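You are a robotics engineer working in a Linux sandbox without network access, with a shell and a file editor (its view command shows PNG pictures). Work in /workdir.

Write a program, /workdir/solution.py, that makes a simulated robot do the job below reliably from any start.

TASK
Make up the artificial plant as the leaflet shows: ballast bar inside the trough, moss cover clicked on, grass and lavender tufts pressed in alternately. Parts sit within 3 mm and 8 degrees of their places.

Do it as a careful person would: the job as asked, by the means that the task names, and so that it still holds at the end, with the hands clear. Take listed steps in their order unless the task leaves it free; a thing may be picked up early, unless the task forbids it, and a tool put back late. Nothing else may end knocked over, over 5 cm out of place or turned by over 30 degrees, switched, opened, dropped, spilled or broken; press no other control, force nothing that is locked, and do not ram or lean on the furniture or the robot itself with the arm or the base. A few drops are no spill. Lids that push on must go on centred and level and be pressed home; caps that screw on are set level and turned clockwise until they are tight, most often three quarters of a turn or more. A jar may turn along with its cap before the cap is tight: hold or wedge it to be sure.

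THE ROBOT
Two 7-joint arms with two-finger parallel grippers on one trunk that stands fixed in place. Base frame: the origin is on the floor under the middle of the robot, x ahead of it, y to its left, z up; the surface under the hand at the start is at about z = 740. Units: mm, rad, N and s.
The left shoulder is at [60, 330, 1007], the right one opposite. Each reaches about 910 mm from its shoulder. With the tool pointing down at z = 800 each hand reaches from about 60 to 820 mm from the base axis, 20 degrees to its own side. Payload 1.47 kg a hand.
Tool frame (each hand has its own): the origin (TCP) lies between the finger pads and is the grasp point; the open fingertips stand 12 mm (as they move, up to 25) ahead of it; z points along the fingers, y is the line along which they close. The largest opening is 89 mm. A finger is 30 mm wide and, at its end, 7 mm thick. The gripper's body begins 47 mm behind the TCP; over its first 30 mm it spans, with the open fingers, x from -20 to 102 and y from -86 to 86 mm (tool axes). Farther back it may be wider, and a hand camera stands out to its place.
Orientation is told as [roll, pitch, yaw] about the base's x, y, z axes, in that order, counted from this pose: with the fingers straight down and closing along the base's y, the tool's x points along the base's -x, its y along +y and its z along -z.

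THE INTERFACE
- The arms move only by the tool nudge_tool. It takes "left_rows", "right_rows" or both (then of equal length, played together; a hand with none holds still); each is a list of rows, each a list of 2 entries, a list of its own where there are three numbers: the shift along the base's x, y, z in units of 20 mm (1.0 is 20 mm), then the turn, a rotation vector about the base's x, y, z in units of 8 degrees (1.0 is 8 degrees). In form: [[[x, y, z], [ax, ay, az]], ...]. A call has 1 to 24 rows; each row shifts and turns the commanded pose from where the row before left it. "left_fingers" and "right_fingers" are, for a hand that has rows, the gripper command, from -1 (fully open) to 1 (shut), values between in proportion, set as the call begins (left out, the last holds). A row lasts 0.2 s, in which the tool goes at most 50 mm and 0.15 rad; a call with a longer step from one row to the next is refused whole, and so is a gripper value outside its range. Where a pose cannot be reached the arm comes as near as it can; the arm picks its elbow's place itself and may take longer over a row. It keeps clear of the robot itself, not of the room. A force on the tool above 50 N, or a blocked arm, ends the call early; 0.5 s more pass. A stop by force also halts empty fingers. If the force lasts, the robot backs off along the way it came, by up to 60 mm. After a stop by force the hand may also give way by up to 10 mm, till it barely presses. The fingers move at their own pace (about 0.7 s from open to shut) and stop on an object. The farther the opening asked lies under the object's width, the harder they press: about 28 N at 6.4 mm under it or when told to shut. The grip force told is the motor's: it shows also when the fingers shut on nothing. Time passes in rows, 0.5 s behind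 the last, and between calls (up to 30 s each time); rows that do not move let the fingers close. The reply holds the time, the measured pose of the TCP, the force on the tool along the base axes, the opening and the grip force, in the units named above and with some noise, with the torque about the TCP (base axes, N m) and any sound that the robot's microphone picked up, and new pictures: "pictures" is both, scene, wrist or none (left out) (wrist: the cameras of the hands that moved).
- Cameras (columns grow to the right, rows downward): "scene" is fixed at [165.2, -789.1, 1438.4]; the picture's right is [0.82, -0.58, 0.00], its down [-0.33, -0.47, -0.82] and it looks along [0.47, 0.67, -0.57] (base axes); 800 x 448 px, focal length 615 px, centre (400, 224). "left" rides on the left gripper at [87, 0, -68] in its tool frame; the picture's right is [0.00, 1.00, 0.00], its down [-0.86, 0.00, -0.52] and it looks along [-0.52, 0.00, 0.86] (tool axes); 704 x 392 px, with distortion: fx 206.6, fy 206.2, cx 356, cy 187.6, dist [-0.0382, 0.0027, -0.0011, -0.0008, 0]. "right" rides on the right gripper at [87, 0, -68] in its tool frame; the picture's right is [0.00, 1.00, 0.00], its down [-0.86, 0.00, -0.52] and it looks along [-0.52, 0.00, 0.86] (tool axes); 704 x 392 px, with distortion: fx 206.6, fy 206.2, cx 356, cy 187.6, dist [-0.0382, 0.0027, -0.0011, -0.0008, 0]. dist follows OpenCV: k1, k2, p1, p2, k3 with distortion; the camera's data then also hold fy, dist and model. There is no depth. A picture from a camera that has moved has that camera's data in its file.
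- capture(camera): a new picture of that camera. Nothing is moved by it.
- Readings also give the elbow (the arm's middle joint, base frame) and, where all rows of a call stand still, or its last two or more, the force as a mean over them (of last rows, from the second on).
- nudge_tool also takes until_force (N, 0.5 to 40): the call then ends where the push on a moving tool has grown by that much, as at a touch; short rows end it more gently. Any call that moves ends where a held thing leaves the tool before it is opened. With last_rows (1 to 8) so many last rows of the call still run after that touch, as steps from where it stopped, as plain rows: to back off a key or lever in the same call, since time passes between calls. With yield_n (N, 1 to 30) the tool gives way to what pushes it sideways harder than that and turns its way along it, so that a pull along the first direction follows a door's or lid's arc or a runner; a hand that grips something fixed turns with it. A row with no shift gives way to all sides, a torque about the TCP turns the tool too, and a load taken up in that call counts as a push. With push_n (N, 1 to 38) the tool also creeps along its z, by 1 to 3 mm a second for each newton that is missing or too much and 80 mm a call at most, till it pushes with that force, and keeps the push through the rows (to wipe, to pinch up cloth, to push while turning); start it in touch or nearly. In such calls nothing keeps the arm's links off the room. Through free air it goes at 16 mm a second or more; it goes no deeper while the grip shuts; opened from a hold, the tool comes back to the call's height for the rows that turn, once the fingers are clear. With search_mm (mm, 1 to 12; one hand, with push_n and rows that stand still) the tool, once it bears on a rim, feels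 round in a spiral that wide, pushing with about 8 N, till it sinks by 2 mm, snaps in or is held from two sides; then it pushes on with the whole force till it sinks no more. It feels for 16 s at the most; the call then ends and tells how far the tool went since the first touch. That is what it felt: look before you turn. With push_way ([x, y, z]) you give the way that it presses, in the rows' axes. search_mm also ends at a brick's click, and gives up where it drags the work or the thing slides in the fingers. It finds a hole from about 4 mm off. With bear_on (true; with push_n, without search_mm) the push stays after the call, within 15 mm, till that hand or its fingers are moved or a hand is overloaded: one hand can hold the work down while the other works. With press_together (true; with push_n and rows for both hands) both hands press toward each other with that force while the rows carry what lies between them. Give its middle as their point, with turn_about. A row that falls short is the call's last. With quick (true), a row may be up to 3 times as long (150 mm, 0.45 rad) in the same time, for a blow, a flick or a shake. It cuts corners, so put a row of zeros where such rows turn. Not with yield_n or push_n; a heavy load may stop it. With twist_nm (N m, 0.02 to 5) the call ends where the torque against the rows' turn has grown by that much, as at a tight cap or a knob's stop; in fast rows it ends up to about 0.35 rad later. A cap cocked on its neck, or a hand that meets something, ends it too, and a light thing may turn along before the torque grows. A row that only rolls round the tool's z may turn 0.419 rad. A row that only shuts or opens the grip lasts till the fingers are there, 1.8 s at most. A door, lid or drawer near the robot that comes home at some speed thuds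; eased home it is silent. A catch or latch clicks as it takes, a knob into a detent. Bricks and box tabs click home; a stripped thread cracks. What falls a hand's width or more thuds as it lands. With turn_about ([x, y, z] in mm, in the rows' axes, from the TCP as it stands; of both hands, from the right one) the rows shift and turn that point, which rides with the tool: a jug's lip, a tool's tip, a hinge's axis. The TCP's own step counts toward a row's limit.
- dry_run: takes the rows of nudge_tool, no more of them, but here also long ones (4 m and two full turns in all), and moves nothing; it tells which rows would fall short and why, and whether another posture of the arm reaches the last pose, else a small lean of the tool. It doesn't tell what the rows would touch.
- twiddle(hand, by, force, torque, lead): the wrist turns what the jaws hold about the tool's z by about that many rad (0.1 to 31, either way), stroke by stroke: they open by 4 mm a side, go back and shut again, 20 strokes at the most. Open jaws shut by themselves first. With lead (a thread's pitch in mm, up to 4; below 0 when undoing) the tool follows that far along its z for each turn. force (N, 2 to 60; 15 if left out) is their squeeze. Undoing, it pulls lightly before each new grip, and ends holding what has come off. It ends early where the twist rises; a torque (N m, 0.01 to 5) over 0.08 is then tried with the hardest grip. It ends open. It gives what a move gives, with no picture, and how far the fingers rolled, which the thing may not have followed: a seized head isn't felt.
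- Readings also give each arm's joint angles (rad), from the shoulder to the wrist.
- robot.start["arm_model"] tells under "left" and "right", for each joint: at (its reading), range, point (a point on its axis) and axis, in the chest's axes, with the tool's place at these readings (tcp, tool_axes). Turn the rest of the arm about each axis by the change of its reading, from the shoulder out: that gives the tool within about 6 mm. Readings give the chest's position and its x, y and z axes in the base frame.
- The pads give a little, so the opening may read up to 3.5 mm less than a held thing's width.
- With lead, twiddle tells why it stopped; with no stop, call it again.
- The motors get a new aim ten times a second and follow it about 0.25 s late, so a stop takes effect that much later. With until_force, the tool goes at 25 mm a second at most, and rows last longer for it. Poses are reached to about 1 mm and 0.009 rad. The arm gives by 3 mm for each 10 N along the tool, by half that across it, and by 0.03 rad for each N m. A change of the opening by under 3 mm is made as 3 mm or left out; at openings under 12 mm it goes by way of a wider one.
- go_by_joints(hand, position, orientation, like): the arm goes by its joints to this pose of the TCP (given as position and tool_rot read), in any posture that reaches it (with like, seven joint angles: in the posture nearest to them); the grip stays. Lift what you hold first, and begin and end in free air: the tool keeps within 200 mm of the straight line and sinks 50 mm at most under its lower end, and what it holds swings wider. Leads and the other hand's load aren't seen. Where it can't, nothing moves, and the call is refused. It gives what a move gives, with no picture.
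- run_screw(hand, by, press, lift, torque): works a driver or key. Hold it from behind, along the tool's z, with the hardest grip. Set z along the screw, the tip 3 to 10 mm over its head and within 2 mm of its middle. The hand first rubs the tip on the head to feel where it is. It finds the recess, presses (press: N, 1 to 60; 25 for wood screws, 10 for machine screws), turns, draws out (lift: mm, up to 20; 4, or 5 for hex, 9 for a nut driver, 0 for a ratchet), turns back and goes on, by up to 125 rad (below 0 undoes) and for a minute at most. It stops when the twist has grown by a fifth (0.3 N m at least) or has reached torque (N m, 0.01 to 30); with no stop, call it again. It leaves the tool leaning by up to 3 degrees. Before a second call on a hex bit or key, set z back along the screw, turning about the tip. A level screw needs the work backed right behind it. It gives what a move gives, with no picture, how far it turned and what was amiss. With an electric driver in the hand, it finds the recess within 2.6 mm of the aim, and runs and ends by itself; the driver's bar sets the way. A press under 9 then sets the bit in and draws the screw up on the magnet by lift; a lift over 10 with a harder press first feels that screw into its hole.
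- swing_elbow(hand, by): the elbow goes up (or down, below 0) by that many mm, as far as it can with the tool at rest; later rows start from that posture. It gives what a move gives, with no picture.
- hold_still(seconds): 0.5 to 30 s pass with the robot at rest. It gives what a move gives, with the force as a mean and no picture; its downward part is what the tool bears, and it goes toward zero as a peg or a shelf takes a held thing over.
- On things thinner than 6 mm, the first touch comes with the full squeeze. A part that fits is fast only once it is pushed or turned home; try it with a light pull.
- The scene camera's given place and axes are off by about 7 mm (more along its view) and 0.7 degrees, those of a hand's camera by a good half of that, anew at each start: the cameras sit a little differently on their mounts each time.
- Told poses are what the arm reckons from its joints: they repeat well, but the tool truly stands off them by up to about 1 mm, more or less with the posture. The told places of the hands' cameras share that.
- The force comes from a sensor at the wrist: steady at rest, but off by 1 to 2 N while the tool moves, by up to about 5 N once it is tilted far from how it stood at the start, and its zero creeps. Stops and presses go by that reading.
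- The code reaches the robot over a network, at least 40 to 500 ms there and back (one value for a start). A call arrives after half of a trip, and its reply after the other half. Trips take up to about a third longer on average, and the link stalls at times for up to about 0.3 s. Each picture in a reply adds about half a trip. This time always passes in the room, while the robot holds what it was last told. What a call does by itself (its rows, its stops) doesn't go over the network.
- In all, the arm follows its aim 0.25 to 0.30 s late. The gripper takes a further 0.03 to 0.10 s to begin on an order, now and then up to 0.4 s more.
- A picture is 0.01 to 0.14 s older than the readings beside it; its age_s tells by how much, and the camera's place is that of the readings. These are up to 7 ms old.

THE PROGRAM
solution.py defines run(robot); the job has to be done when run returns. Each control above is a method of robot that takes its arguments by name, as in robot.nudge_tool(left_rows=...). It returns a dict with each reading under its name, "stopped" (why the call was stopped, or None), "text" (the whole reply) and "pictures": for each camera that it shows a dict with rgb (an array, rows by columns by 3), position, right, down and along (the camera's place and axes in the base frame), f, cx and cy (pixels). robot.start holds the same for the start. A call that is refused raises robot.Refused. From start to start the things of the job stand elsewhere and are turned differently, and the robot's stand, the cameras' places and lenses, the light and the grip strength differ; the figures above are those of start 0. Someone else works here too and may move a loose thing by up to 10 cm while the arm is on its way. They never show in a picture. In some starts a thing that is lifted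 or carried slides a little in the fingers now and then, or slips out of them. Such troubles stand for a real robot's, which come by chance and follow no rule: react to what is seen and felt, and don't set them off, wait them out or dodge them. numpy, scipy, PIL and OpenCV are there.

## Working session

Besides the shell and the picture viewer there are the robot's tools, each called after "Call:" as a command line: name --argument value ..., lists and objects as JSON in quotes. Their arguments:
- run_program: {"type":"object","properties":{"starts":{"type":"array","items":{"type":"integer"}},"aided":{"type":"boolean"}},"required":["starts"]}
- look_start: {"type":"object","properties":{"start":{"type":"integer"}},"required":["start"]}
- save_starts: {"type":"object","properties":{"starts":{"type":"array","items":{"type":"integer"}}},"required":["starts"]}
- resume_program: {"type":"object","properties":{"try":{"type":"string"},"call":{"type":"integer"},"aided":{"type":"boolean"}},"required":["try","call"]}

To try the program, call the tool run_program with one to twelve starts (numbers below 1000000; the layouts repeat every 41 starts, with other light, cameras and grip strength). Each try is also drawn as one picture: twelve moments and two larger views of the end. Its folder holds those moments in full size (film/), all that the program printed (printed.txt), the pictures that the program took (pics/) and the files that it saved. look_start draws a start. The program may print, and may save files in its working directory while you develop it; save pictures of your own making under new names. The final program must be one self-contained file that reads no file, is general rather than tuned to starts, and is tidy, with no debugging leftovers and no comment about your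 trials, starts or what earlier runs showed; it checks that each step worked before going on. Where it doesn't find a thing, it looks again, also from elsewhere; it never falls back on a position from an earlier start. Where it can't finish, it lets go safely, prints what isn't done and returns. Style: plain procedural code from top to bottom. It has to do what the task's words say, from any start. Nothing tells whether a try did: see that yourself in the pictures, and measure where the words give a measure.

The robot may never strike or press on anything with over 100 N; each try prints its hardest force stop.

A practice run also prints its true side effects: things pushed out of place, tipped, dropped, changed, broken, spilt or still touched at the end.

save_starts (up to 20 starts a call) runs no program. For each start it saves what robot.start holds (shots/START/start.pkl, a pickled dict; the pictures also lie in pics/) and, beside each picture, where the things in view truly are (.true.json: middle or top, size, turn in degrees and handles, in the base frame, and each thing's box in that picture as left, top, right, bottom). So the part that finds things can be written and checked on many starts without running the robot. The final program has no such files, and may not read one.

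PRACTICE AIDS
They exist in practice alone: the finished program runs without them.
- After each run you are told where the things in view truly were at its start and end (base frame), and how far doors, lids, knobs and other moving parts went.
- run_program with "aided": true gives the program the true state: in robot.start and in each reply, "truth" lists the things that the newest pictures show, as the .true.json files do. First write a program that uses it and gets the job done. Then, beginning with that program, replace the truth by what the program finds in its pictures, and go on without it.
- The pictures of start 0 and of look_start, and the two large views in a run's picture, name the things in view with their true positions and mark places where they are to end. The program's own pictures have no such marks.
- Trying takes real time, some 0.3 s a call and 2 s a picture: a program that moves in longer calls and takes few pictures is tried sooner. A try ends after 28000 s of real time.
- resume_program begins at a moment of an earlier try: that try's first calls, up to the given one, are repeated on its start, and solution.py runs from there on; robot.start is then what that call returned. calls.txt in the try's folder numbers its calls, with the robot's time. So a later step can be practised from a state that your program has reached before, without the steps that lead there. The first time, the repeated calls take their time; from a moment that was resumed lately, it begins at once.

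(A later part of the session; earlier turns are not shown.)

```bash
cd /workdir && cat src/e_tufts.py src/f_room.py src/g_survey.py
```

```text
# ---------------------------------------------------------------- finding the tufts

KINDS = ("grass", "lavender")
PROFILE = ([0, 3, 11.9, 12, 34.5, 62, 70, 80, 90], [1.5, 3.5, 3.5, 7, 7, 16, 16, 13, 4])
LYING_SLOPE, SEATED = 10.6 * DEG, 12.5
COLLAR = [(3, 0), (8, 0)] + [(s, t) for s in (15, 20, 25, 30) for t in (-4, 0, 4)]
STEMS = [(s, t * (s - 18) / 4.5) for s in (37, 43, 49, 55) for t in (-1, 0, 1)]
HEAD = [(s, t) for s in (67, 73, 79) for t in (-9, -3, 3, 9)]
BESIDE = [(s, side * t) for side in (-1, 1) for s, t in ((-6, 2), (2, 8), (7, 8), (15, 11), (20, 11), (25, 11), (30, 11),
                                                       (40, 17), (52, 24), (66, 26), (80, 26), (97, 7))]


def tuft_at(kind, tip, direction):
    return {"kind": kind, "origin": np.array(tip, float),
            "axes": np.roll(frame(direction, np.cross(UP, direction) + (1e-6, 0, 0)), 1, axis=1)}


def along(tuft, distance):
    return tuft["origin"] + np.multiply.outer(distance, tuft["axes"][:, 0])


def slope(tuft):
    return np.arcsin(tuft["axes"][2, 0])


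def planted(numbers=None, planter=None):
    """The tufts that stand in the planter's sockets."""
    numbers = state["planted"] if numbers is None else numbers
    return [tuft_at(KINDS[number % 2], on(planter or state["things"]["planter"], SOCKETS[number] - SEATED * UP), UP)
            for number in numbers]


def tuft_scores(views, tips, directions):
    """For each guess at a tuft's place, how well the views bear it out as grass and as lavender."""
    s, t = np.array(COLLAR + STEMS + HEAD + BESIDE).T
    collar, stems, head, beside = np.split(np.arange(len(s)), np.cumsum([len(COLLAR), len(STEMS), len(HEAD)]))
    total, weight = np.zeros((2, len(tips))), np.full(len(tips), 0.25)
    for view in views:
        sight = tips + 45 * directions - camera(view)[0]
        across = np.cross(directions, unit(sight))
        broadside = np.linalg.norm(across, axis=1)
        rows, columns, seen = pixels(view, tips[:, None] + s[:, None] * directions[:, None]
                                     + t[:, None] * (across / broadside[:, None])[:, None])
        seen &= likeness(view, "trough")[rows, columns] < 0.5
        green, blade, bloom = (likeness(view, name)[rows, columns] * seen for name in ("green", "blade", "bloom"))
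        plant = np.maximum(green, bloom)
        smooth = np.minimum(green, -blade)
        stalk = smooth[:, collar].mean(axis=1) * broadside + plant[:, collar].mean(axis=1) * (1 - broadside)
        spill = (plant[:, beside] + seen[:, beside]).mean(axis=1) * broadside
        grass = (green + blade)[:, np.r_[stems, head]].mean(axis=1)
        lavender = plant[:, stems].mean(axis=1) + np.maximum(bloom, 0.3 * green - 0.7 * seen)[:, head].mean(axis=1)
        match = (0.35 + 0.65 * broadside) * (stalk + np.array([grass, lavender])) - 0.7 * spill
        nearness = (300 / np.linalg.norm(sight, axis=1)).clip(0, 2) ** 2
        total += nearness * match / 3
        weight += nearness * (0.2 + 0.8 * seen.mean(axis=1))
    return total / weight


def resting_odds(tips, directions):
    """A small bonus for lying on the table, a malus for hanging in the air or being sunk in it."""
    s, radius = np.array([2.0, 13, 66]), np.array([2.0, 7, 16])
    points = tips[:, None] + s[:, None] * directions[:, None]
    heights = points[..., 2] - TABLE - radius * np.sqrt(1 - directions[:, 2:] ** 2)
    rise = np.maximum(heights[:, :2].min(axis=1), heights[:, 2])
    propped = np.zeros(len(tips), bool)
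    for box in state["things"].values():
        propped |= (np.abs(within(box, points)[..., :2]) < np.array(SIZE[box["kind"]][:2]) / 2 + 20).all(axis=2).any(axis=1)
    askew = np.minimum(np.abs(directions[:, 2] - 0.1) - 0.45, 0.97 - directions[:, 2]).clip(0, 0.2)
    return 0.03 * np.minimum(heights.min(axis=1) + 1, 0) - np.minimum(0.02 * np.abs(rise), np.where(propped, 0.04, 1)) - askew


def best_tuft(views, heads):
    """The best match for a tuft whose head is at one of these places, and its score."""
    dice = state["dice"]
    heads = heads[dice.integers(len(heads), size=2500)]
    slopes = dice.choice(np.array([10.6, 10.6, 10.6, -10, 28, 89]) * DEG, len(heads))
    headings = dice.uniform(0, 2 * np.pi, len(heads))
    directions = np.column_stack([np.cos(slopes) * np.cos(headings), np.cos(slopes) * np.sin(headings), np.sin(slopes)])
    middles = heads - 23 * directions
    for spread in (8, 6, 4.5, 3, 2, 1.5, 1, 0.7, 0.5):
        tips = middles - 45 * directions
        scores = tuft_scores(views, tips, directions) + resting_odds(tips, directions)
        order = np.argsort(-scores.max(axis=0))[:int(8 + 6 * spread)]
        best, kind = order[0], scores[:, order[0]].argmax()
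        found = dict(tuft_at(KINDS[kind], tips[best], directions[best]), score=scores[kind, best])
        parents = np.tile(order, 16)
        jitter = dice.normal(0, spread, (2, len(parents), 3)) * (np.arange(len(parents)) >= len(order))[:, None]
        middles = middles[parents] + jitter[0] * (0.7, 0.7, 0.4)
        directions = unit(directions[parents] + jitter[1] * (0.025, 0.025, 0.015))
    return found


def find_tufts(views, middle=WORK_MIDDLE, half=WORK_HALF, most=7):
    """All the tufts that the views show in a patch of the table, the clearest first."""
    views = [dict(view, hidden=view["hidden"].copy()) for view in views]
    for view in views:
        for thing in planted():
            blot(view, body(thing))
    places = np.vstack([ground(middle, half, z, 6).reshape(-1, 3) for z in (757, 770, 813)])
    foliage = np.maximum(evidence(views, "blade", places), evidence(views, "bloom", places))
    places, tufts = places[foliage > 0], []
    for _ in range(most + 3):
        places = places[np.maximum(evidence(views, "blade", places), evidence(views, "bloom", places)) > 0]
        if len(places) < 3 or len(tufts) == most:
            break
        tuft = best_tuft(views, places)
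        if tuft["score"] < 0.1:
            break
        tufts.append(tuft)
        for view in views:
            blot(view, body(tuft), 0)
    return tufts


def collar_outline(tuft, eye):
    """Points on the outline of a tuft's peg and collar as seen from the eye, and the way outward from each."""
    sight = within(tuft, eye) - (15, 0, 0)
    across, axis = unit(np.cross((1, 0, 0), sight)), np.array([1.0, 0, 0])
    beyond = unit(np.cross(sight, across))
    beyond *= -np.sign(beyond[0])
    s = np.r_[np.arange(4, 8.5, 1.0), np.arange(14, 31, 1.0)]
    points = [s[:, None] * axis + side * np.interp(s, *PROFILE)[:, None] * across for side in (-1, 1)]
    outward = [np.tile(side * across, (len(s), 1)) for side in (-1, 1)]
    fan = np.array([np.cos(a) * beyond + np.sin(a) * across for a in np.linspace(-1, 1, 7)])
    return np.vstack(points + [3.3 * axis + 3.3 * fan]), np.vstack(outward + [fan])


def search(score, leeway):
    """The shift and turn, within about the leeway, that scores best; score rates many of them at once."""
    tries = state["dice"].normal(0, 1, (800, 6)) * leeway
    for spread in (0.5, 0.3, 0.2, 0.1, 0.05, 0):
        best = tries[np.argsort(0.004 * np.sum((tries / (leeway + 1e-9)) ** 2, axis=1) - score(tries))[:25]]
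        tries = np.vstack([best, np.repeat(best, 12, axis=0) + state["dice"].normal(0, spread, (300, 6)) * leeway])
    return best[0]


def settle_tuft(tuft, views, leeway, pivot, whole):
    """Moves a tuft to where the views show its peg and collar, and if whole, its leaves as well.

    It turns about the point that lies the length of pivot from its tip.
    """
    outlines = [(view, *collar_outline(tuft, camera(view)[0])) for view in views]
    hinge = np.array([pivot, 0.0, 0.0])

    def moved(local, changes):
        return on(tuft, local + changes[:, None, :3] + np.cross(changes[:, None, 3:], local - hinge))

    def score(changes):
        total = np.zeros(len(changes))
        for view, local, outward in outlines:
            image = cv2.GaussianBlur(likeness(view, "green"), (0, 0), 1.2)
            for side in (-1, 1):
                rows, columns, seen = pixels(view, moved(local + 2 * side * outward, changes))
                total -= side * (image[rows, columns] * seen).mean(axis=1) / (2 * len(views))
        if whole:
            ends = moved(np.array([(0.0, 0, 0), (1, 0, 0)]), changes)
            total += 1.5 * tuft_scores(views, ends[:, 0], unit(ends[:, 1] - ends[:, 0]))[KINDS.index(tuft["kind"])]
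        return total

    change = search(score, np.array(leeway, float))
    return dict(shifted(tuft, change + np.r_[hinge - turn(change[3:]) @ hinge, 0, 0, 0]), score=score(change[None])[0])

# ---------------------------------------------------------------- keeping clear of things

CAMERA = np.array([87.0, 0.0, -68.0])
PALM = np.vstack([lattice(spans, 18) for spans in (
    [(-22, 22), (-52, 52), (-64, -47)], [(-38, 38), (-52, 52), (-190, -82)],
    [(72, 104), (-16, 16), (-98, -62)], [(-62, -38), (-20, 20), (-120, -80)])])


def fingertips(opening):
    """How far the fingertips stand ahead of the tool's origin."""
    return np.interp(opening, (0, 14, 33, 45, 60, OPEN), (24.5, 25.3, 24.5, 23.4, 20.8, 12.4))


def hand_shape(opening):
    """Points all over the gripper, in its own axes."""
    tip, pad = fingertips(opening), opening / 2
    finger = np.vstack([lattice([(-15, 15), (pad, pad + 7), (tip - 7, tip)], 8),
                        lattice([(-15, 15), (pad, pad + 14), (tip - 40, tip - 9)], 11),
                        lattice([(-15, 15), (pad + 14, pad + 28), (tip - 54, tip - 44)], 16),
                        lattice([(-15, 15), (pad + 28, 60 + 0.3 * opening), (-50, -33)], 18)])
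    return np.vstack([finger, finger * (1, -1, 1), PALM])


def distance(thing, points):
    """How far each point is from a thing; below zero inside it."""
    local = within(thing, points)
    if thing["kind"] in KINDS:
        s = local[..., 0].clip(0, 90)
        beyond = np.stack([np.abs(local[..., 0] - 45) - 45,
                           np.linalg.norm(local[..., 1:], axis=-1) - np.interp(s, *PROFILE)], axis=-1)
    else:
        half = np.array(SIZE[thing["kind"]]) / 2
        beyond = np.abs(local + half[2] * UP) - half
    return np.linalg.norm(np.maximum(beyond, 0), axis=-1) + np.minimum(beyond.max(axis=-1), 0)


def others(*but):
    """Everything on the table but these."""
    things = [*state["things"].values(), *state["tufts"], *planted()]
    return [thing for thing in things if not any(thing is spared for spared in but)]


def clearance(points, things):
    """The least room between the points and the things; the leaflet is given a wider berth."""
    return min([distance(thing, points).min() - 8 * (thing["kind"] == "leaflet") for thing in things], default=100.0)


def room(position, axes, opening, things):
    return clearance(position + hand_shape(opening) @ axes.T, things)


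def relative(thing, position, axes):
    return dict(thing, origin=(thing["origin"] - position) @ axes, axes=axes.T @ thing["axes"])


def absolute(thing, position, axes):
    return dict(thing, origin=position + axes @ thing["origin"], axes=axes @ thing["axes"])


def hand_pose(held, place):
    """The pose of the hand that brings what it holds to a place."""
    axes = place["axes"] @ held["axes"].T
    return place["origin"] - axes @ held["origin"], axes


def bulk(hand):
    """Points all over the gripper and what it holds, in its own axes."""
    held = state["held"][hand]
    return np.vstack([hand_shape(gap(hand))] + ([body(held)] if held else []))


def flight_height(hand, axes):
    """The height from which on the hand, turned like this, passes over all but the leaflet."""
    tops = [body(thing)[:, 2].max() for thing in others(state["things"].get("leaflet"))]
    return max(tops + [TOP["planter"]]) + 14 - (bulk(hand) @ axes[2]).min()


def rise(hand, height, step=45):
    here, axes = state["aim"][hand]
    if here[2] < height - 1:
        move(hand, overhead(hand, here, axes, height), step=step)


def travel(hand, position, axes, step=45):
    """Goes up, across over everything and round the leaflet, and ends at the pose or over it."""
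    now = state["aim"][hand][1]
    rise(hand, flight_height(hand, now), step)
    start = state["aim"][hand]
    end = overhead(hand, position, axes, flight_height(hand, axes)), axes
    poses, points = route(hand, start, end, step), bulk(hand)
    leaflet = [state["things"][name] for name in state["things"] if name == "leaflet"]
    lift = max(flight_height(hand, spin) - place[2] for place, spin in poses[::3])
    if lift > 6 or min(clearance(place + points @ spin.T, leaflet) for place, spin in poses) < 6:
        first, second = ((np.array([min(place[0], 520), place[1], place[2] + max(lift, 0)]), spin)
                         for place, spin in (start, end))
        poses = line(start, first, step) + route(hand, first, second, step) + line(second, end, step)
    if not play(hand, poses):
        raise Setback(f"the {hand} hand was stopped on its way")
    if not arrived(hand) and not by_joints(hand, *end):
        raise Setback(f"the {hand} hand does not get to where it should be")


def park(hand):
    spot = np.array([400.0, 480 * SIDE[hand], 1000.0])
    if np.linalg.norm(pose(hand)[0] - spot) > 10:
        travel(hand, spot, hand_down(0.0))


def outward(hand, point):
    return bearing(point - shoulder(hand))


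def look_from(hand, position, axes):
    """A view from this pose, or from as near to it as is safe."""
    position = overhead(hand, position, axes, flight_height(hand, axes))
    leaflet = [state["things"][name] for name in state["things"] if name == "leaflet"]
    while clearance(position + bulk(hand) @ axes.T, leaflet) < 10:
        position = position + (-6, 0, 6)
    travel(hand, position, axes)
    return look(hand)

# ---------------------------------------------------------------- looking the table over

def sweep(attempt):
    """Views of the whole table from both hands; each attempt takes them from somewhere else."""
    side, views = (260, 150, 380)[attempt % 3], []
    for hand in HANDS:
        for x, pitch in ((400, 12), (590, 25)):
            travel(hand, np.array([x, side * SIDE[hand], 1030.0]), hand_down(0.0, pitch * DEG))
            play(hand, [], rest=1)
            views.append(study(hand, state["robot"].capture(camera=hand)["pictures"][hand]))
        park(hand)
    return views


def survey():
    """Finds everything that is on the table, afresh."""
    for _ in range(3):
        views = sweep(state["surveys"])
        state["surveys"] += 1
        things = {"leaflet": find_leaflet(views)}
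        for view in views if things["leaflet"] else []:
            blot(view, body(things["leaflet"]))
        for kind in ["rack"] + state["parts"]:
            things[kind] = find_box(kind, views)
        missing = [kind for kind in state["parts"] if not things[kind]]
        if missing:
            continue
        state["things"] = {kind: thing for kind, thing in things.items() if thing}
        if "planter" in things:
            take_stock(views)
        state["tufts"] = find_tufts(views, most=7 - len(state["planted"]))
        state["views"] = views
        note("survey", *[show(t) for t in others()])  # DEBUG
        return
    raise Setback(f"the {missing[0]} is nowhere to be seen")


def take_stock(views):
    """Sets the planter by its rings, and strikes any socket whose ring shows off the planted ones."""
    planter = fit_rings(state["things"]["planter"], views, (10, 10, 0, 0, 0, 0.05))
    state["things"]["planter"] = planter


def measure(hand, kind):
    """Finds a box exactly, from above with its whole length in view."""
    box = state["things"][kind]
    length = SIZE[kind][0]
    for _ in range(3):
        heading = outward(hand, box["origin"])
        heading += wrap(bearing(box["axes"][:, 0]) - heading, np.pi)
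        axes = hand_down(heading, 15 * DEG)
        view = look_from(hand, box["origin"] + length * (0.15 * level(heading) + 0.8 * UP) - axes @ CAMERA, axes)
        found = find_box(kind, [view], box)
        if found is None:
            break
        if kind in ("cover", "planter"):
            found = fit_rings(found, [view], (4, 4, 0, 0, 0, 0.03))
        moved, box = apart(found, box), found
        state["things"][kind] = box
        note("measure", hand, show(box), box["fit"], moved, box.get("rings"), box.get("error"))  # DEBUG
        if moved < 20:
            return box
    raise Setback(f"the {kind} is not where it was")


def calibrate(hand, kind):
    """Finds how a hand's camera sits on its mount, from three views of the rings on the cover."""
    box = measure(hand, kind)
    views = []
    for angle in (-85, 0, 85):
        axes = hand_down(outward(hand, box["origin"]) + angle * DEG)
        views.append(look_from(hand, box["origin"] + 105 * UP - 40 * axes[:, 0], axes))
    for _ in range(2):
        box = fit_rings(box, views, (10, 10, 0, 0, 0, 0.05), with_mount=True)
        state["mount"][hand] = state["mount"][hand] + box["mount"]
    note("calibrate", hand, state["mount"][hand], len(box["rings"]), box["error"], show(box))  # DEBUG
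    if len(box["rings"]) < 10 or box["error"] > 0.5:
        state["mount"][hand] = np.zeros(6)
        raise Setback(f"the {hand} camera's views of the {kind} do not agree")
    state["things"][kind] = box


def check_unmoved(views):
    """Makes sure that the boxes in these views still are where they were."""
    for kind, box in state["things"].items():
        if kind != "leaflet":
            length, width, _ = SIZE[kind]
            for end in (-1, 1):
                points = on(box, lattice([(0, length / 2 - 12), (12 - width / 2, width / 2 - 12), (0, 0)], 10) * (end, 1, 1))
                bare = evidence(views, "table", points)
                if np.count_nonzero(bare) > 30 and np.mean(bare[bare != 0] > 0) > 0.4:
                    raise Setback(f"the {kind} has been moved")
```

```bash
cd /workdir && cat src/h_grip.py src/i_parts.py
```

```text
# ---------------------------------------------------------------- taking up and putting down

def grasp(hand, thing, position, axes, opening, widths):
    """Comes in along the fingers, shuts them on a thing and makes sure that they hold it."""
    travel(hand, position - 75 * axes[:, 2], axes)
    near = position - 30 * axes[:, 2]
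    if state["aim"][hand][0][2] > position[2] + 90 or abs(gap(hand) - opening) > 3:
        set_fingers(hand, opening)
    poses = line(state["aim"][hand], (position - 55 * axes[:, 2], axes), 25) + [(near, axes)]
    if not (play(hand, poses, until_force=8) and move(hand, position, step=4, until_force=7)):
        note("touch", pose(hand)[0] - position)  # DEBUG
        if np.linalg.norm(pose(hand)[0] - position) > 3:
            raise Setback(f"something is in the way of the fingers at the {thing['kind']}")
        nudge(hand, UP)
    width = set_fingers(hand, 0)
    note("grasp", hand, thing["kind"], width, pose(hand)[0] - position)  # DEBUG
    if not widths[0] < width < widths[1]:
        set_fingers(hand, opening)
        raise Setback(f"the fingers did not shut on the {thing['kind']}")
    state["held"][hand] = relative(thing, *pose(hand))
    state["things"].pop(thing["kind"], None)
    state["tufts"] = [tuft for tuft in state["tufts"] if tuft is not thing]


def release(hand, opening):
    """Lets go, draws back along the fingers and opens them wide once they are over everything."""
    state["held"][hand] = None
    set_fingers(hand, opening)
    position, axes = state["aim"][hand]
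    back = position - 35 * axes[:, 2]
    play(hand, line((position, axes), (back, axes), 12)
         + line((back, axes), (overhead(hand, back, axes, flight_height(hand, axes)), axes), 30))
    play(hand, [], opening=OPEN, rest=2)


def lower(hand, position, axes, force, beyond):
    """Brings the hand down to a pose, and a little beyond till it feels a touch. Gives how high over it that was."""
    travel(hand, position, axes, step=30)
    move(hand, position + 28 * UP, step=20)
    move(hand, position + 12 * UP, step=5, until_force=force + 3)
    if arrived(hand):
        move(hand, position - beyond * UP, step=2, until_force=force)
    check_hold(hand)
    return pose(hand)[0][2] - position[2]


def free_places(hand, held):
    """Places on the table for what a hand holds, those with the most room first."""
    kind, things, places = held["kind"], others(), []
    spots = ground((520, 0), (180, 480), TABLE, 20).reshape(-1, 3)
    spots = spots[evidence(state["views"], "table", spots) > -0.9] if kind in KINDS else spots
    start = absolute(held, *pose(hand))
    for heading in np.arange(0, 360, 30) * DEG:
        axes = frame(UP, level(heading))
        if kind in KINDS:
            spine = spots[:, None] + np.outer((-45, -20, 0, 25, 45), level(heading)) + 15 * UP
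            ends, users, wanted = spine[:, [1]], ["left"], 85
        else:
            spine = spots[:, None] + np.outer(np.linspace(-0.5, 0.5, 9) * SIZE[kind][0], level(heading)) + 15 * UP
            ends, users, wanted = spine[:, [1, 7]] if kind in ("trough", "planter") else spine[:, [4]], ["right"], 150
        space = np.min([distance(thing, spine).min(axis=1) - 60 * (thing["origin"][2] > 780 and thing["kind"] in KINDS)
                        for thing in things] + [spine[..., 0].min(axis=1) - 250], axis=0)
        far = np.linalg.norm((ends - shoulder(users[0]))[..., :2], axis=-1)
        cost = (np.maximum(wanted - space, 0) + 3 * np.maximum(55 - space, 0) + 3 * np.maximum(far.max(axis=1) - 620, 0)
                + 3 * np.maximum(330 - far.min(axis=1), 0) + 0.03 * np.linalg.norm(spots - start["origin"], axis=1)
                + 3 * abs(wrap(heading - bearing(start["axes"][:, 0]))))
        if kind in KINDS:
            cost += 60 * (np.cos(heading - np.arctan2(*(spots - shoulder("left"))[:, 1::-1].T)) > 0.3)
        places += [(cost[k], spots[k], axes) for k in np.flatnonzero(space > 45)]
    return sorted(places, key=lambda place: place[0])


def resting_poses(held, spot, axes):
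    """The ways in which the held thing can be set down at a place, the gentlest first."""
    if held["kind"] not in KINDS:
        return [dict(held, origin=at_height(spot, TOP[held["kind"]]), axes=axes)]
    return [dict(held, origin=spot - 45 * axes[:, 0] + height * UP, axes=axes @ turn([0, -angle, 0]))
            for angle, height in ((LYING_SLOPE, 5), (20 * DEG, 3), (29 * DEG, 2))]


def put_down(hand):
    """Sets what the hand holds down where there is room, and where the hand that needs it next can reach."""
    held = state["held"][hand]
    if held["kind"] in KINDS:
        held = dict(held, axes=np.roll(frame(held["axes"][:, 0], np.cross((0.3, 0, -1), held["axes"][:, 0])), 1, axis=1))
    opening = min(gap(hand) + 18, OPEN)
    for _, spot, axes in free_places(hand, held):
        for place in resting_poses(held, spot, axes):
            position, spin = hand_pose(held, place)
            if (stretch(hand, position + 60 * UP, spin) < 625 and (position + hand_shape(gap(hand)) @ spin.T)[:, 2].min() > TABLE
                    and room(position, spin, opening, others()) > 8 and reachable(hand, position, spin)):
                height = lower(hand, position, spin, 3, 5)
                note("put down", hand, show(place), height)  # DEBUG
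                if held["kind"] in KINDS:
                    state["tufts"].append(tuft_at(held["kind"], at_height(place["origin"], TABLE + 5),
                                                  axes @ turn([0, -LYING_SLOPE, 0])[:, 0]))
                else:
                    state["things"][held["kind"]] = place
                release(hand, opening)
                return
    raise Setback(f"there is no room to put the {held['kind']} down")


# How far under a box's top the fingertips take hold of it.
BITE = {"trough": 25, "planter": 32, "bar": 20, "cover": 9}


def box_grips(hand, box, bite, offsets, pitches):
    """Poses and openings with which a hand can take a box across its width, the best first."""
    width, things, grips = SIZE[box["kind"]][1], others(box), []
    for offset in offsets:
        for pitch in pitches:
            for heading in bearing(box["axes"][:, 0]) + np.array([0, np.pi]):
                axes = hand_down(heading, pitch * DEG)
                tips = on(box, (offset, 0, 0)) - (bite - 15 * abs(np.sin(pitch * DEG))) * UP
                position = tips - fingertips(width) * axes[:, 2]
                for opening in (width + 20, width + 10):
                    space = room(position, axes, opening, things)
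                    cost = abs(offset) + abs(pitch) + 3 * max(6 - space, 0) + (width + 20 - opening) / 2
                    if space > -1 and reachable(hand, position, axes, 637):
                        cost += abs(wrap(heading - outward(hand, position)))
                        grips.append((cost, position, axes, opening))
    return sorted(grips, key=lambda grip: grip[0])


def take_box(hand, box, grip):
    width = SIZE[box["kind"]][1]
    grasp(hand, box, *grip[1:], (width - 4.5, width + 3))
    state["held"][hand]["origin"][1] = 0
    state["held"][hand]["axes"] = frame(state["held"][hand]["axes"][:, 2], state["held"][hand]["axes"][:, 0] * (1, 0, 1))


def shift_box(kind):
    """Sets a box down where there is room round it and the right hand reaches it well."""
    offsets = {"bar": (0, -25, 25, -50, 50), "planter": (0, -20, 20, -40, 40)}.get(kind, (0, -40, 40, -80, 80))
    pitches = (0,) if kind == "cover" else (0, 15, -15, 28, -28)
    options = {hand: box_grips(hand, state["things"][kind], BITE[kind], offsets, pitches) for hand in HANDS}
    hand = min(HANDS, key=lambda hand: options[hand][0][0] + 10 * (hand == "left") if options[hand] else np.inf)
    park(OTHER[hand])
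    box = measure(hand, kind)
    grips = box_grips(hand, box, BITE[kind], offsets, pitches)
    if not grips:
        raise Setback(f"neither hand can get hold of the {kind}")
    take_box(hand, box, grips[0])
    put_down(hand)

# ---------------------------------------------------------------- the bar and the cover

BAR_BITE, RIM_DEPTH = 5.5, 8.0


def fitting_plan(part, trough, bite, height):
    """A grip on a part with which the right hand can set it over the trough, its top at this height."""
    for grip in box_grips("right", part, bite, (0, -12, 12, -24, 24), (0,)):
        held = relative(part, *grip[1:3])
        for flip in (0, np.pi):
            place = {"origin": at_height(trough["origin"], height), "axes": trough["axes"] @ turn(flip * UP)}
            position, axes = hand_pose(held, place)
            if (reachable("right", position + 30 * UP, axes, 622) and abs(wrap(bearing(axes[:, 0]) - outward("right", position))) < 2.5
                    and room(position, axes, grip[3], others(part, trough)) > 3):
                return grip, place
    return None


def ready_to_fit(kind, bite, height):
    """Measures the trough and a part, moving either nearer if need be. Gives the part, a grip and its place."""
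    for _ in range(3):
        things = state["things"]
        if not fitting_plan(things[kind], things["trough"], bite, height):
            shift_box("trough" if box_grips("right", things[kind], bite, (0, -12, 12, -24, 24), (0,)) else kind)
            continue
        park("left")
        trough, part = measure("right", "trough"), measure("right", kind)
        plan = fitting_plan(part, trough, bite, height)
        if plan:
            return part, *plan
    raise Setback(f"the right hand cannot bring the {kind} to the trough")


def check_load_and_trough(place):
    """From beside the trough: sees how the part lies in the fingers, and that the trough has stayed."""
    trough = state["things"]["trough"]
    position, axes = hand_pose(state["held"]["right"], place)
    aside = trough["axes"][:, 1] * np.sign(trough["axes"][:, 1] @ (shoulder("right") - position))
    view = look_from("right", at_height(position + 125 * aside, 890), axes)
    part = absolute(state["held"]["right"], *pose("right"))
    if part["kind"] == "cover":
        seen = fit_rings(part, [view], (5, 0.3, 3, 0, 0.1, 0.003))
    else:
        seen = fit_outline(part, [view], box_outline, "bar", (5, 0.3, 3, 0, 0.1, 0.003))
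    note("in hand", within(part, seen["origin"]), turn_of(part["axes"].T @ seen["axes"]) / DEG, seen.get("fit"), seen.get("rings"), seen.get("error"))  # DEBUG
    blot(view, body(seen), 4)
    found = find_box("trough", [view], trough)
    note("trough aside", found and (within(trough, found["origin"]), apart(found, trough), found["fit"]))  # DEBUG


def put_bar_in():
    """The fingers do not fit deep into the trough, so they hold the bar by its top edges and let it go just over its seat."""
    bar, grip, place = ready_to_fit("bar", BAR_BITE, TOP["trough"] - RIM_DEPTH + BAR_BITE)
    take_box("right", bar, grip)
    check_load_and_trough(place)
    height = lower("right", *hand_pose(state["held"]["right"], place), 3, 4)
    note("bar lowered", height, state["reading"]["right_ft_force"])  # DEBUG
    release("right", 35)
    state["parts"].remove("bar")
    trough = measure("right", "trough")
    view = look("right")
    seat = dict(trough, kind="bar", origin=at_height(trough["origin"], 772))
    seen = fit_outline(seat, [view], box_outline, "bar", (5, 3, 0, 0, 0, 0.03))
    note("bar seated", within(seat, seen["origin"]), turn_of(seat["axes"].T @ seen["axes"]) / DEG, seen["fit"])  # DEBUG


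def click_cover_on():
    cover, grip, place = ready_to_fit("cover", BITE["cover"], TOP["planter"])
    take_box("right", cover, grip)
    check_load_and_trough(place)
    state["heard"] = []
    height = lower("right", *hand_pose(state["held"]["right"], place), 4, 4)
    note("cover lowered", height, state["reading"]["right_ft_force"])  # DEBUG
    if height > 4:
        raise Setback("the cover does not go into the trough")
    for force in (27, 36):
        if not snapped():
            play("right", [], rest=10, push_n=force)
    state["aim"]["right"] = pose("right")
    note("cover pressed", state["heard"], pose("right")[0], state["reading"]["right_ft_force"])  # DEBUG
    if not snapped():
        raise Setback("the cover does not click")
    state["things"]["planter"] = dict(state["things"].pop("trough"), kind="planter", origin=place["origin"])
    state["parts"] = ["planter"]
    release("right", 76)


def snapped():
    return any("snap" in line for line in state["heard"])
```

```bash
cd /workdir && cat src/j_plant.py src/k_run.py dev/debug.py dev/build.py
```

```text
# ---------------------------------------------------------------- the tufts

COLLAR_HOLD, HEAD_HOLD, CROWN_HOLD = 20, 64, 73
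MEETING = {"origin": np.array([450.0, 10.0, 925.0]), "axes": frame(level(np.pi / 2) + 0.47 * UP, UP)}
SHOWN_OFF = 165


def tuft_grip(hand, tuft, by_collar, things=None, least=1.5):
    """The best pose and opening for taking a tuft from the side, with its cost, or None.

    By the collar, the camera stays on the peg's side, which leaves the head free for the other hand.
    """
    things = [thing for thing in things or others(tuft) if distance(thing, along(tuft, 45.0)) < 190]
    if slope(tuft) > 1.0:
        leans, rolls = ([] if by_collar else [50]), np.arange(0, 360, 20)
        tuft = dict(tuft, axes=tuft_at("", along(tuft, 45.0) - 45 * UP, UP)["axes"], origin=along(tuft, 60.0) - 60 * UP)
    elif by_collar:
        leans, rolls = (10, 2, -6, -14, 18), (0, -7, 7, -14, 14)
    else:
        leans, rolls = (10, -5, -20, 25, 40), (0, -12, 12, -24, 24)
    holds, width = ((COLLAR_HOLD,), 14) if by_collar else ((HEAD_HOLD,), 32)
    options = []
    for lean, roll, skew, flip in itertools.product(leans, rolls, (0, -9, 9), (0,) if by_collar else (0, 180)):
        axes = (tuft["axes"] @ turn([roll * DEG, 0, 0]) @ turn([0, lean * DEG, 0]) @ DOWN_POSE
                @ turn([0, 0, (skew + flip) * DEG]))
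        tilt = np.arccos(np.clip(-axes[2, 2], -1, 1)) / DEG
        for hold, bite, play_room in itertools.product(holds, (8, 6, 4, 2), (10, 6)):
            position = along(tuft, float(hold)) - (fingertips(width) - bite) * axes[:, 2]
            cost = 0.25 * tilt + 0.6 * abs(skew) + (8 - bite) ** 2 / 3 + (10 - play_room) + 0.1 * flip / 18
            options.append((cost, position, axes, width + 2 * play_room))
    best = None
    for cost, position, axes, opening in sorted(options, key=lambda option: option[0]):
        if best and cost > best[0]:
            break
        shape = position + hand_shape(opening) @ axes.T
        if stretch(hand, position, axes) > 636 or shape[:, 2].min() < TABLE + 1.8:
            continue
        space = clearance(shape, things)
        cost += 2 * max(6 - space, 0) + 0.2 * max(stretch(hand, position, axes) - 615, 0)
        if space > least and (not best or cost < best[0]) and reachable(hand, position, axes, 636):
            best = cost, position, axes, opening
    return best


def examine(hand, tuft, axes):
    """Finds a tuft and its neighbours exactly, from two places over it."""
    middle = along(tuft, 45.0)
    axes = hand_down(bearing(axes[:, 0]))
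    spot = at_height(middle - 55 * axes[:, 0], 870)
    aside = axes[:, 1] * np.sign(axes[:, 1] @ (shoulder(hand) - spot))
    views = [look_from(hand, spot + 90 * aside, axes), look_from(hand, spot, axes)]
    check_unmoved(views)
    found = [near for near in find_tufts(views, middle, (120, 120), 4) if near["score"] > 0.25]
    if not found:
        raise Setback(f"the {tuft['kind']} tuft is not where it was")
    for k, near in enumerate(found):
        if slope(near) < 1.0 and np.linalg.norm(along(near, 45.0) - middle) < 60:
            flat = abs(slope(near) - LYING_SLOPE) < 0.07 and abs(along(near, 45.0)[2] - 753) < 3
            if flat:
                direction = frame(UP, near["axes"][:, 0]) @ turn([0, -LYING_SLOPE, 0])[:, 0]
                near = tuft_at(near["kind"], at_height(along(near, 45.0), 753) - 45 * direction, direction)
            found[k] = settle_tuft(near, views, (4, 2, 0, 0, 0, 0.05) if flat else (4, 2, 3, 0, 0.1, 0.05), 30, True)
    for near in found:
        gaps = [np.linalg.norm(along(known, 45.0) - along(near, 45.0)) for known in state["tufts"]]
        known = [k for k in np.argsort(gaps) if gaps[k] < 45 and not any(state["tufts"][k] is seen for seen in found)]
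        if known:
            state["tufts"].pop(known[0])
        state["tufts"].append(near)
    state["tufts"] = [known for known in state["tufts"] if known is not tuft]
    note("examine", *[show(t) for t in found])  # DEBUG
    return min(found, key=lambda near: np.linalg.norm(along(near, 45.0) - middle) + 50 * (near["kind"] != tuft["kind"]))


def choose_tuft(kind):
    """The tuft to take next, the hand to take it with, whether by its collar, and the least room for the fingers."""
    for least in (1.5, -4):
        for by_collar, kinds in ((True, [kind]), (False, [kind]), (False, KINDS)):
            options = [(grip[0] + 20 * (tuft["score"] < 0.25), tuft, hand)
                       for tuft in state["tufts"] if tuft["kind"] in kinds and (by_collar or not tuft.get("moved"))
                       for hand in (["left"] if by_collar else HANDS)
                       for grip in [tuft_grip(hand, tuft, by_collar, least=least)] if grip]
            if options and (len(kinds) == 1 or least < 0):
                return *min(options, key=lambda option: option[0])[1:], by_collar, least
    raise Setback(f"no {kind} tuft can be taken")


def fetch_tuft(kind):
    """Takes a tuft of this kind by its collar with the left hand, first laying it out in the open if need be."""
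    examined = None
    for _ in range(8):
        if not any(tuft["kind"] == kind for tuft in state["tufts"]):
            raise Setback(f"no {kind} tuft is to be seen")
        tuft, hand, by_collar, least = choose_tuft(kind)
        _, position, axes, opening = tuft_grip(hand, tuft, by_collar, least=least)
        note("chosen", show(tuft), hand, by_collar, least, _, opening)  # DEBUG
        park(OTHER[hand])
        if not examined or examined[0] is not tuft or examined[1] != hand:
            examined = examine(hand, tuft, axes), hand
            grip = tuft_grip(hand, examined[0], by_collar, least=least)
            if not grip or examined[0]["kind"] != tuft["kind"]:
                continue
            tuft, (_, position, axes, opening) = examined[0], grip
        grasp(hand, tuft, position, axes, opening, (10, 23) if by_collar else (24, 36))
        held = state["held"][hand]
        direction = unit(held["axes"][:, 0] * (1, 0, 1))
        state["held"][hand] = tuft_at(held["kind"], held["origin"] * (1, 0, 1), direction)
        state["held"][hand]["axes"] = np.roll(frame(direction, np.cross((0, 0, -1), direction)), 1, axis=1)
        nudge(hand, 25 * UP, step=8)
        if by_collar:
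            return
        put_down(hand)
        state["tufts"][-1].update(score=1.0, moved=True)
    raise Setback(f"no {kind} tuft could be taken by its collar")


def hand_over():
    """Passes the tuft from the left hand to the right, which takes it by the head, end on."""
    held = state["held"]["left"]
    direction = unit(UP - 0.47 * level(np.pi / 2))
    shown = {"origin": MEETING["origin"], "axes": np.roll(frame(direction, np.cross(level(np.pi / 2), direction)), 1, axis=1)}
    travel("left", *hand_pose(held, shown), step=35)
    tuft = absolute(held, *pose("left"))
    facing = frame(-direction, -shown["axes"][:, 2])
    views = []
    for spin in (-80, 0):
        travel("right", along(shown, 150.0), facing @ turn([0, 0, spin * DEG]))
        views.append(look("right"))
        blot(views[-1], pose("left")[0] + hand_shape(14)[:40] @ pose("left")[1].T, 0) if False else None
    check_hold("left")
    seen = settle_tuft(tuft, views, (3, 2, 3, 0, 0.12, 0.02), COLLAR_HOLD, True)
    note("offered", within(tuft, along(seen, 66.0)) - (66, 0, 0), turn_of(tuft["axes"].T @ seen["axes"]) / DEG, seen["score"])  # DEBUG
    keep("offered", tuft=tuft, seen=seen, views=views, left=pose("left"))  # DEBUG
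    facing = frame(-seen["axes"][:, 0], -seen["axes"][:, 2])
    move("right", along(seen, 125.0), facing, opening=58, rest=2)
    if not move("right", along(seen, float(CROWN_HOLD)), step=6, until_force=5):
        raise Setback("the right hand met the tuft before its fingers were round it")
    width = set_fingers("right", 0)
    note("received", width, state["reading"]["right_ft_force"])  # DEBUG
    if not 24 < width < 36:
        raise Setback("the right hand did not get hold of the tuft")
    state["held"] = {"left": None, "right": relative(seen, *pose("right"))}
    set_fingers("left", 45)
    position, axes = state["aim"]["left"]
    watching = hand_down(np.pi / 2, -55 * DEG)
    eye = along(seen, 15.0) + SHOWN_OFF * level(np.pi / 2) + 10 * UP
    back = position - 30 * axes[:, 2]
    play("left", line((position, axes), (back, axes), 10) + line((back, axes), (eye - watching @ CAMERA, watching), 20))
    play("left", [], opening=OPEN, rest=2)


def inspect_held():
    """Finds how the tuft sits in the right hand, which turns it round before the left camera."""
    position, axes = state["aim"]["right"]
    views = []
    for spin in (0, -85, -170):
        move("right", position, axes @ turn([0, 0, spin * DEG]))
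        view = look("left")
        place, spun = pose("right")
        views.append(dict(view, eye=(view["eye"] - place) @ spun, axes=spun.T @ view["axes"]))
    rough = settle_tuft(state["held"]["right"], views, (5, 3, 3, 0, 0.08, 0.08), HEAD_HOLD, False)
    held = fit_outline(rough, views, collar_outline, "green", (3, 3, 3, 0, 0.06, 0.06), (1.5, 1, 0.7), slack=3)
    note("inspect", held["origin"], along(held, 66.0), held["fit"], rough["score"], rough["origin"])  # DEBUG
    keep("inspect", guess=state["held"]["right"], held=held, views=views, right=pose("right"))  # DEBUG
    if held["fit"] < 0.7:
        raise Setback("the tuft's peg is not to be made out")
    state["held"]["right"] = held


def planting_pose(planter, number, held):
    """The right hand's pose with the tuft upright and its tip at a socket's mouth; None if it cannot get there."""
    socket, options = on(planter, SOCKETS[number]), []
    leaflet = [state["things"][name] for name in state["things"] if name == "leaflet"]
    for heading in bearing(planter["axes"][:, 0]) + np.array([0, np.pi]):
        axes = hand_down(heading)
        axes = turn(swing(axes @ held["axes"][:, 0], UP)) @ axes
        position = socket - axes @ held["origin"]
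        if reachable("right", position + 15 * UP, axes, 632) and room(position - SEATED * UP, axes, 50, leaflet) > 4:
            options.append((abs(wrap(heading - outward("right", socket))), position, axes))
    return min(options, key=lambda option: option[0])[1:] if options else None


def find_socket(number):
    """Sets the planter by its rings, seen from right over this socket."""
    planter = state["things"]["planter"]
    target = planting_pose(planter, number, state["held"]["right"])
    if target is None:
        raise Setback("the socket is out of reach")
    position, axes = target
    view = look_from("right", position - 80 * unit(at_height(axes[:, 0], 0)) + 60 * UP, axes)
    blot(view, body(absolute(state["held"]["right"], *pose("right"))))
    seen = fit_rings(planter, [view], (6, 6, 0, 0, 0, 0.01))
    note("socket", number, within(planter, seen["origin"]), seen["rings"], seen["error"])  # DEBUG
    if number not in seen["rings"] or seen["error"] > 1 or set(seen["rings"]) & set(state["planted"]):
        raise Setback("the planter is not where it was")
    state["things"]["planter"] = seen


def press_in(number):
    """Lowers the peg into its socket, feeling round for the hole if it misses, and presses it till it snaps."""
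    position, axes = planting_pose(state["things"]["planter"], number, state["held"]["right"])
    travel("right", position, axes, step=30)
    move("right", position + 8 * UP, step=15, rest=1)
    aim = position - (pose("right")[0] - state["aim"]["right"][0]) * (1, 1, 0)
    state["heard"] = []
    for offset in [np.zeros(3)] + [2.5 * level(k * np.pi / 3) for k in (0, 3, 1, 4, 2, 5)]:
        move("right", aim + offset + 5 * UP, step=4)
        move("right", aim + offset - (SEATED - 3) * UP, step=1.5, until_force=4)
        depth = position[2] - pose("right")[0][2]
        note("peg", depth, pose("right")[0] - position, state["reading"]["right_ft_force"])  # DEBUG
        if depth > 5:
            break
        nudge("right", 6 * UP, step=4)
    else:
        raise Setback("the peg does not find its socket")
    for force in (17, 24, 32):
        if not snapped():
            play("right", [], rest=6, push_n=force)
            note("press", force, state["heard"], pose("right")[0] - position, state["reading"]["right_ft_force"])  # DEBUG
    state["aim"]["right"] = pose("right")
    if not snapped():
        raise Setback("the tuft does not snap in")
    state["planted"].append(number)
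    release("right", 50)


def plant(number):
    fetch_tuft(KINDS[number % 2])
    hand_over()
    inspect_held()
    park("left")
    find_socket(number)
    press_in(number)


def clear_round_planter():
    """Moves the planter into the open if a socket is out of reach or its tufts would stand in a hand's way."""
    planter = state["things"]["planter"]
    upright = {"origin": np.array([0.0, 0.0, CROWN_HOLD]), "axes": frame(level(0), -UP) @ turn([0, 0, 0])}
    upright = tuft_at("grass", (0, 0, CROWN_HOLD), -UP)
    in_reach = all(stretch("right", on(planter, SOCKETS[number]) + 90 * UP, DOWN_POSE) < 615
                   and planting_pose(planter, number, upright) for number in (0, 3, 6))
    grown = planted(range(7))
    hindered = False
    for tuft in state["tufts"]:
        if distance(planter, along(tuft, 45.0)) < 150:
            best = tuft_grip("left", tuft, True, others(tuft) + grown, least=5)
            hindered |= not best
    note("planter", in_reach, hindered)  # DEBUG
    if hindered or not in_reach:
        shift_box("planter")

# ---------------------------------------------------------------- the job

def begin(robot):
    start = robot.start
    state.update(robot=robot, reading=start, heard=[], chest=np.array(start["chest position"], float),
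                 table={}, things={}, tufts=[], planted=[], parts=["trough", "bar", "cover"], surveys=0,
                 dice=np.random.default_rng(0))
    state["arms"] = {hand: {key: np.array(value, float) for key, value in start["arm_model"][hand].items()}
                     for hand in HANDS}
    state["aim"] = {hand: pose(hand) for hand in HANDS}
    state["mount"] = {hand: np.zeros(6) for hand in HANDS}
    state["held"] = {hand: None for hand in HANDS}


def free_hands():
    """Puts down what the hands hold, and takes them up and out of the way."""
    for hand in ("right", "left"):
        state["aim"][hand] = pose(hand)
        if gap(hand) < 6:
            state["held"][hand] = None
        if not state["held"][hand]:
            release(hand, min(gap(hand) + 16, OPEN))
            park(hand)
    for hand in HANDS:
        if state["held"][hand]:
            put_down(hand)
            park(hand)


def persist(step, *arguments):
    """Does a step; after a setback frees the hands, looks the table over and tries again."""
    for attempt in range(3):
        try:
            if attempt:
                free_hands()
                survey()
            note("STEP", step.__name__, arguments, attempt)  # DEBUG
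            return step(*arguments)
        except Setback as setback:
            print(f"Setback: {setback}.")
            reason = setback
    raise reason


def run(robot):
    begin(robot)
    try:
        for hand in HANDS:
            by_joints(hand, np.array([400, 260 * SIDE[hand], 1030.0]), hand_down(0.0, 12 * DEG))
        persist(survey)
        persist(calibrate, "right", "cover")
        persist(put_bar_in)
        persist(click_cover_on)
        persist(clear_round_planter)
        park("right")
        persist(calibrate, "left", "planter")
        persist(survey)
        for number in (0, 2, 4, 6, 1, 3, 5):
            persist(plant, number)
    except Setback as setback:
        print(f"Not finished: {setback}.")
    free_hands()
    note("END", len(state["planted"]))  # DEBUG


import pickle, time
np.set_printoptions(precision=2, suppress=True, linewidth=200)
KEPT = []
def note(*items):
    print(f"{state['reading']['time']:.0f}", *[f"{i:.2f}" if isinstance(i, float) else i for i in items], flush=True)
def show(t):
    if t["kind"] in KINDS:
        return f"<{t['kind'][0]} {along(t,45.).round(1)} h{bearing(t['axes'][:,0])/DEG:.0f} s{slope(t)/DEG:.0f} q{t.get('score',0):.2f}>"
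    return f"<{t['kind']} {t['origin'].round(1)} h{bearing(t['axes'][:,0])/DEG:.1f}>"
def keep(tag, **data):
    if "views" in data:
        data["views"] = [dict(v, classes={}, tint=v["tint"].astype(np.float16)) for v in data["views"]]
    KEPT.append(1)
    data.update(tag=tag, mount=dict(state["mount"]), truth=state["reading"].get("truth"))
    if len(KEPT) <= 6:
        pickle.dump(data, open(f"keep_{len(KEPT):02d}_{tag}.pkl", "wb"))
import glob,sys
s=''.join(open(f).read()+'\n' for f in sorted(glob.glob('/workdir/src/*.py'))).rstrip()+'\n'
if 'final' in sys.argv: s=''.join(l for l in s.splitlines(True) if not l.rstrip().endswith('# DEBUG'))
else: s+=open('/workdir/dev/debug.py').read()
for extra in [a for a in sys.argv[1:] if a.endswith('.py')]: s+=open(extra).read()
open('/workdir/solution.py','w').write(s); compile(s,'solution.py','exec'); print(len(s.splitlines()),'lines')
```

```bash
cd /workdir && python3 dev/build.py && ls runs | tail -5 && cat dev/show.py dev/lib.py
```

```text
1486 lines
015_start54
015_start55
015_start56
015_start57
015_start59
import sys,glob,cv2,os
sys.path.insert(0,'/workdir/dev')
from mont import mont
# show.py run cols scale crop names...
run=sys.argv[1]; run=sorted(glob.glob('/workdir/runs/*'))[-1] if run=='last' else glob.glob(f'/workdir/runs/{run}_*')[0]
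cols=int(sys.argv[2]); sc=float(sys.argv[3]); crop=sys.argv[4]
names=sys.argv[5:]
fs=[f for n in names for f in sorted(glob.glob(f'{run}/pics/{n}*.png'))] if names else [f for f in sorted(glob.glob(f'{run}/pics/*.png')) if '/000_' not in f]
ims=[]
for f in fs:
    im=cv2.imread(f)[:,:,::-1].copy()
    if crop!='-':
        l,t,r,b=map(int,crop.split(',')); im=im[t:b,l:r].copy()
    cv2.putText(im,os.path.basename(f)[:-4],(3,12),0,0.4,(255,255,0),1); ims.append(im)
mont(ims,cols,'/workdir/dev/a.png',sc)
import glob,sys,types
S=types.ModuleType('S')
def build(pattern='/workdir/src/*.py'):
    return ''.join(open(f).read() for f in sorted(glob.glob(pattern)))
open('/tmp/S.py','w').write(build()+open('/workdir/dev/debug.py').read())
sys.path.insert(0,'/tmp')
import S
import numpy as np
def reset():
    S.state.update(dice=np.random.default_rng(0),table={},mount={h:np.zeros(6) for h in S.HANDS})
```

Call:
run_program --starts '[0]' --aided true

```text
start 0: the program crashed; ended at 291 s after 175 calls; force stops 0; side effects: grass tuft is still touched; picture: runs/016_start0/film.png
truly, at the start (base frame, mm): plant trough middle [589.0, -123.0, 765.0], turned 0.0 degrees; ballast bar middle [714.0, -403.0, 754.0], turned -108.0 degrees; moss cover middle [574.0, -228.0, 748.0], turned -1.0 degrees; grass tuft middle [444.0, 322.0, 753.0], turned -173.0 degrees; lavender tuft middle [557.0, -2.0, 753.0], turned 3.0 degrees; grass tuft middle [441.0, 6.0, 753.0], turned -74.0 degrees; lavender tuft middle [672.0, 123.0, 753.0], turned 113.0 degrees; grass tuft middle [704.0, 20.0, 753.0], turned -71.0 degrees; lavender tuft middle [705.0, 271.0, 753.0], turned -50.0 degrees; grass tuft middle [385.0, 171.0, 753.0], turned 137.0 degrees; tuft rack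 middle [550.0, 245.0, 748.0], turned -90.0 degrees
truly, at the end (base frame, mm): plant trough middle [539.0, -280.0, 765.0], turned -30.0 degrees; moss cover middle [539.0, -280.0, 791.0], turned -30.0 degrees; grass tuft middle [444.0, 322.0, 753.0], turned -173.0 degrees; lavender tuft middle [557.0, -2.0, 753.0], turned 3.0 degrees; grass tuft middle [417.0, 17.0, 861.0], turned 114.0 degrees; lavender tuft middle [672.0, 123.0, 753.0], turned 113.0 degrees; grass tuft middle [704.0, 20.0, 753.0], turned -71.0 degrees; lavender tuft middle [705.0, 271.0, 753.0], turned -50.0 degrees; grass tuft middle [385.0, 171.0, 753.0], turned 137.0 degrees; tuft rack middle [550.0, 245.0, 748.0], turned -90.0 degrees
19  0.02] 1.00 [2, 3, 4, 5] 0.21
113 trough aside None
120 cover lowered 0.90 [-0.2, 0.3, 0.5]
123 cover pressed ['heard: snap'] [ 590.4 -122.3  811.3] [-12.9, -4.8, 25.7]
129 STEP clear_round_planter () 0
129 planter False True
133 measure right <planter [ 591.  -122.6  799.5] h0.5> 1.00 0.50 [0, 1, 2, 3, 4, 5, 6] 0.07
144 grasp right planter 58.10 [0.28 0.18 0.15]
153 put down right <planter [ 540.  -280.   799.5] h-30.0> 0.10
160 STEP calibrate ('left', 'planter') 0
167 measure left <planter [ 542.4 -279.   799.5] h149.6> 1.00 3.44 [0, 1, 2, 3, 4, 5, 6] 0.38
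181 calibrate left [ 1.09  1.91  2.   -0.    0.01 -0.01] 18 0.06 <planter [ 538.7 -280.   799.5] h150.1>
181 STEP survey () 0
204 survey <leaflet [840.6 -28.  871.7] h90.0> <rack [548.9 245.2 757. ] h90.2> <planter [ 540.4 -279.7  799.5] h149.9> <g [380.6 165.3 751.8] h51 s11 q0.54> <l [556.8  -1.3 751.9] h-72 s10 q0.59> <g [447.2   7.  752.2] h-166 s10 q0.46> <l [672.1 121.8 752.2] h24 s9 q0.48> <l [705.4 271.8 752. ] h-134 s10 q0.43> <g [710.1  23.6 751.8] h-165 s11 q0.43> <g [443.9 314.3 751.9] h86 s9 q0.41>
204 STEP plant (0,) 0
204 chosen <g [447.2   7.  752.2] h-166 s10 q0.46> left True 1.50 1.44 34
214 examine <g [443.1   5.9 753.6] h-166 s11 q1.51>
226 grasp left grass 13.90 [1.32 1.36 1.14]
241 offered [ -6.17   2.07 -17.48] [-0.   30.96  1.87] 0.68
249 received 31.20 [-1.6, 0.6, 1.3]
265 inspect [-9.71 -2.12 68.42] [-1.59 -1.65  2.92] 0.44 0.46 [-9.38 -1.21 68.28]
Setback: the tuft's peg is not to be made out.
Setback: the right hand does not get to where it should be.
Setback: the right hand does not get to where it should be.
Not finished: the right hand does not get to where it should be.
Traceback (most recent call last):
  File "solution.py", line 1467, in run
    free_hands()
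    ~~~~~~~~~~^^
  File "solution.py", line 1431, in free_hands
    put_down(hand)
    ~~~~~~~~^^^^^^
  File "solution.py", line 1007, in put_down
    height = lower(hand, position, spin, 3, 5)
  File "solution.py", line 953, in lower
    travel(hand, position, axes, step=30)
    ~~~~~~^^^^^^^^^^^^^^^^^^^^^^^^^^^^^^^
  File "solution.py", line 799, in travel
    raise Setback(f"the {hand} hand does not get to where it should be")
<run_path>.Setback: the right hand does not get to where it should be
```

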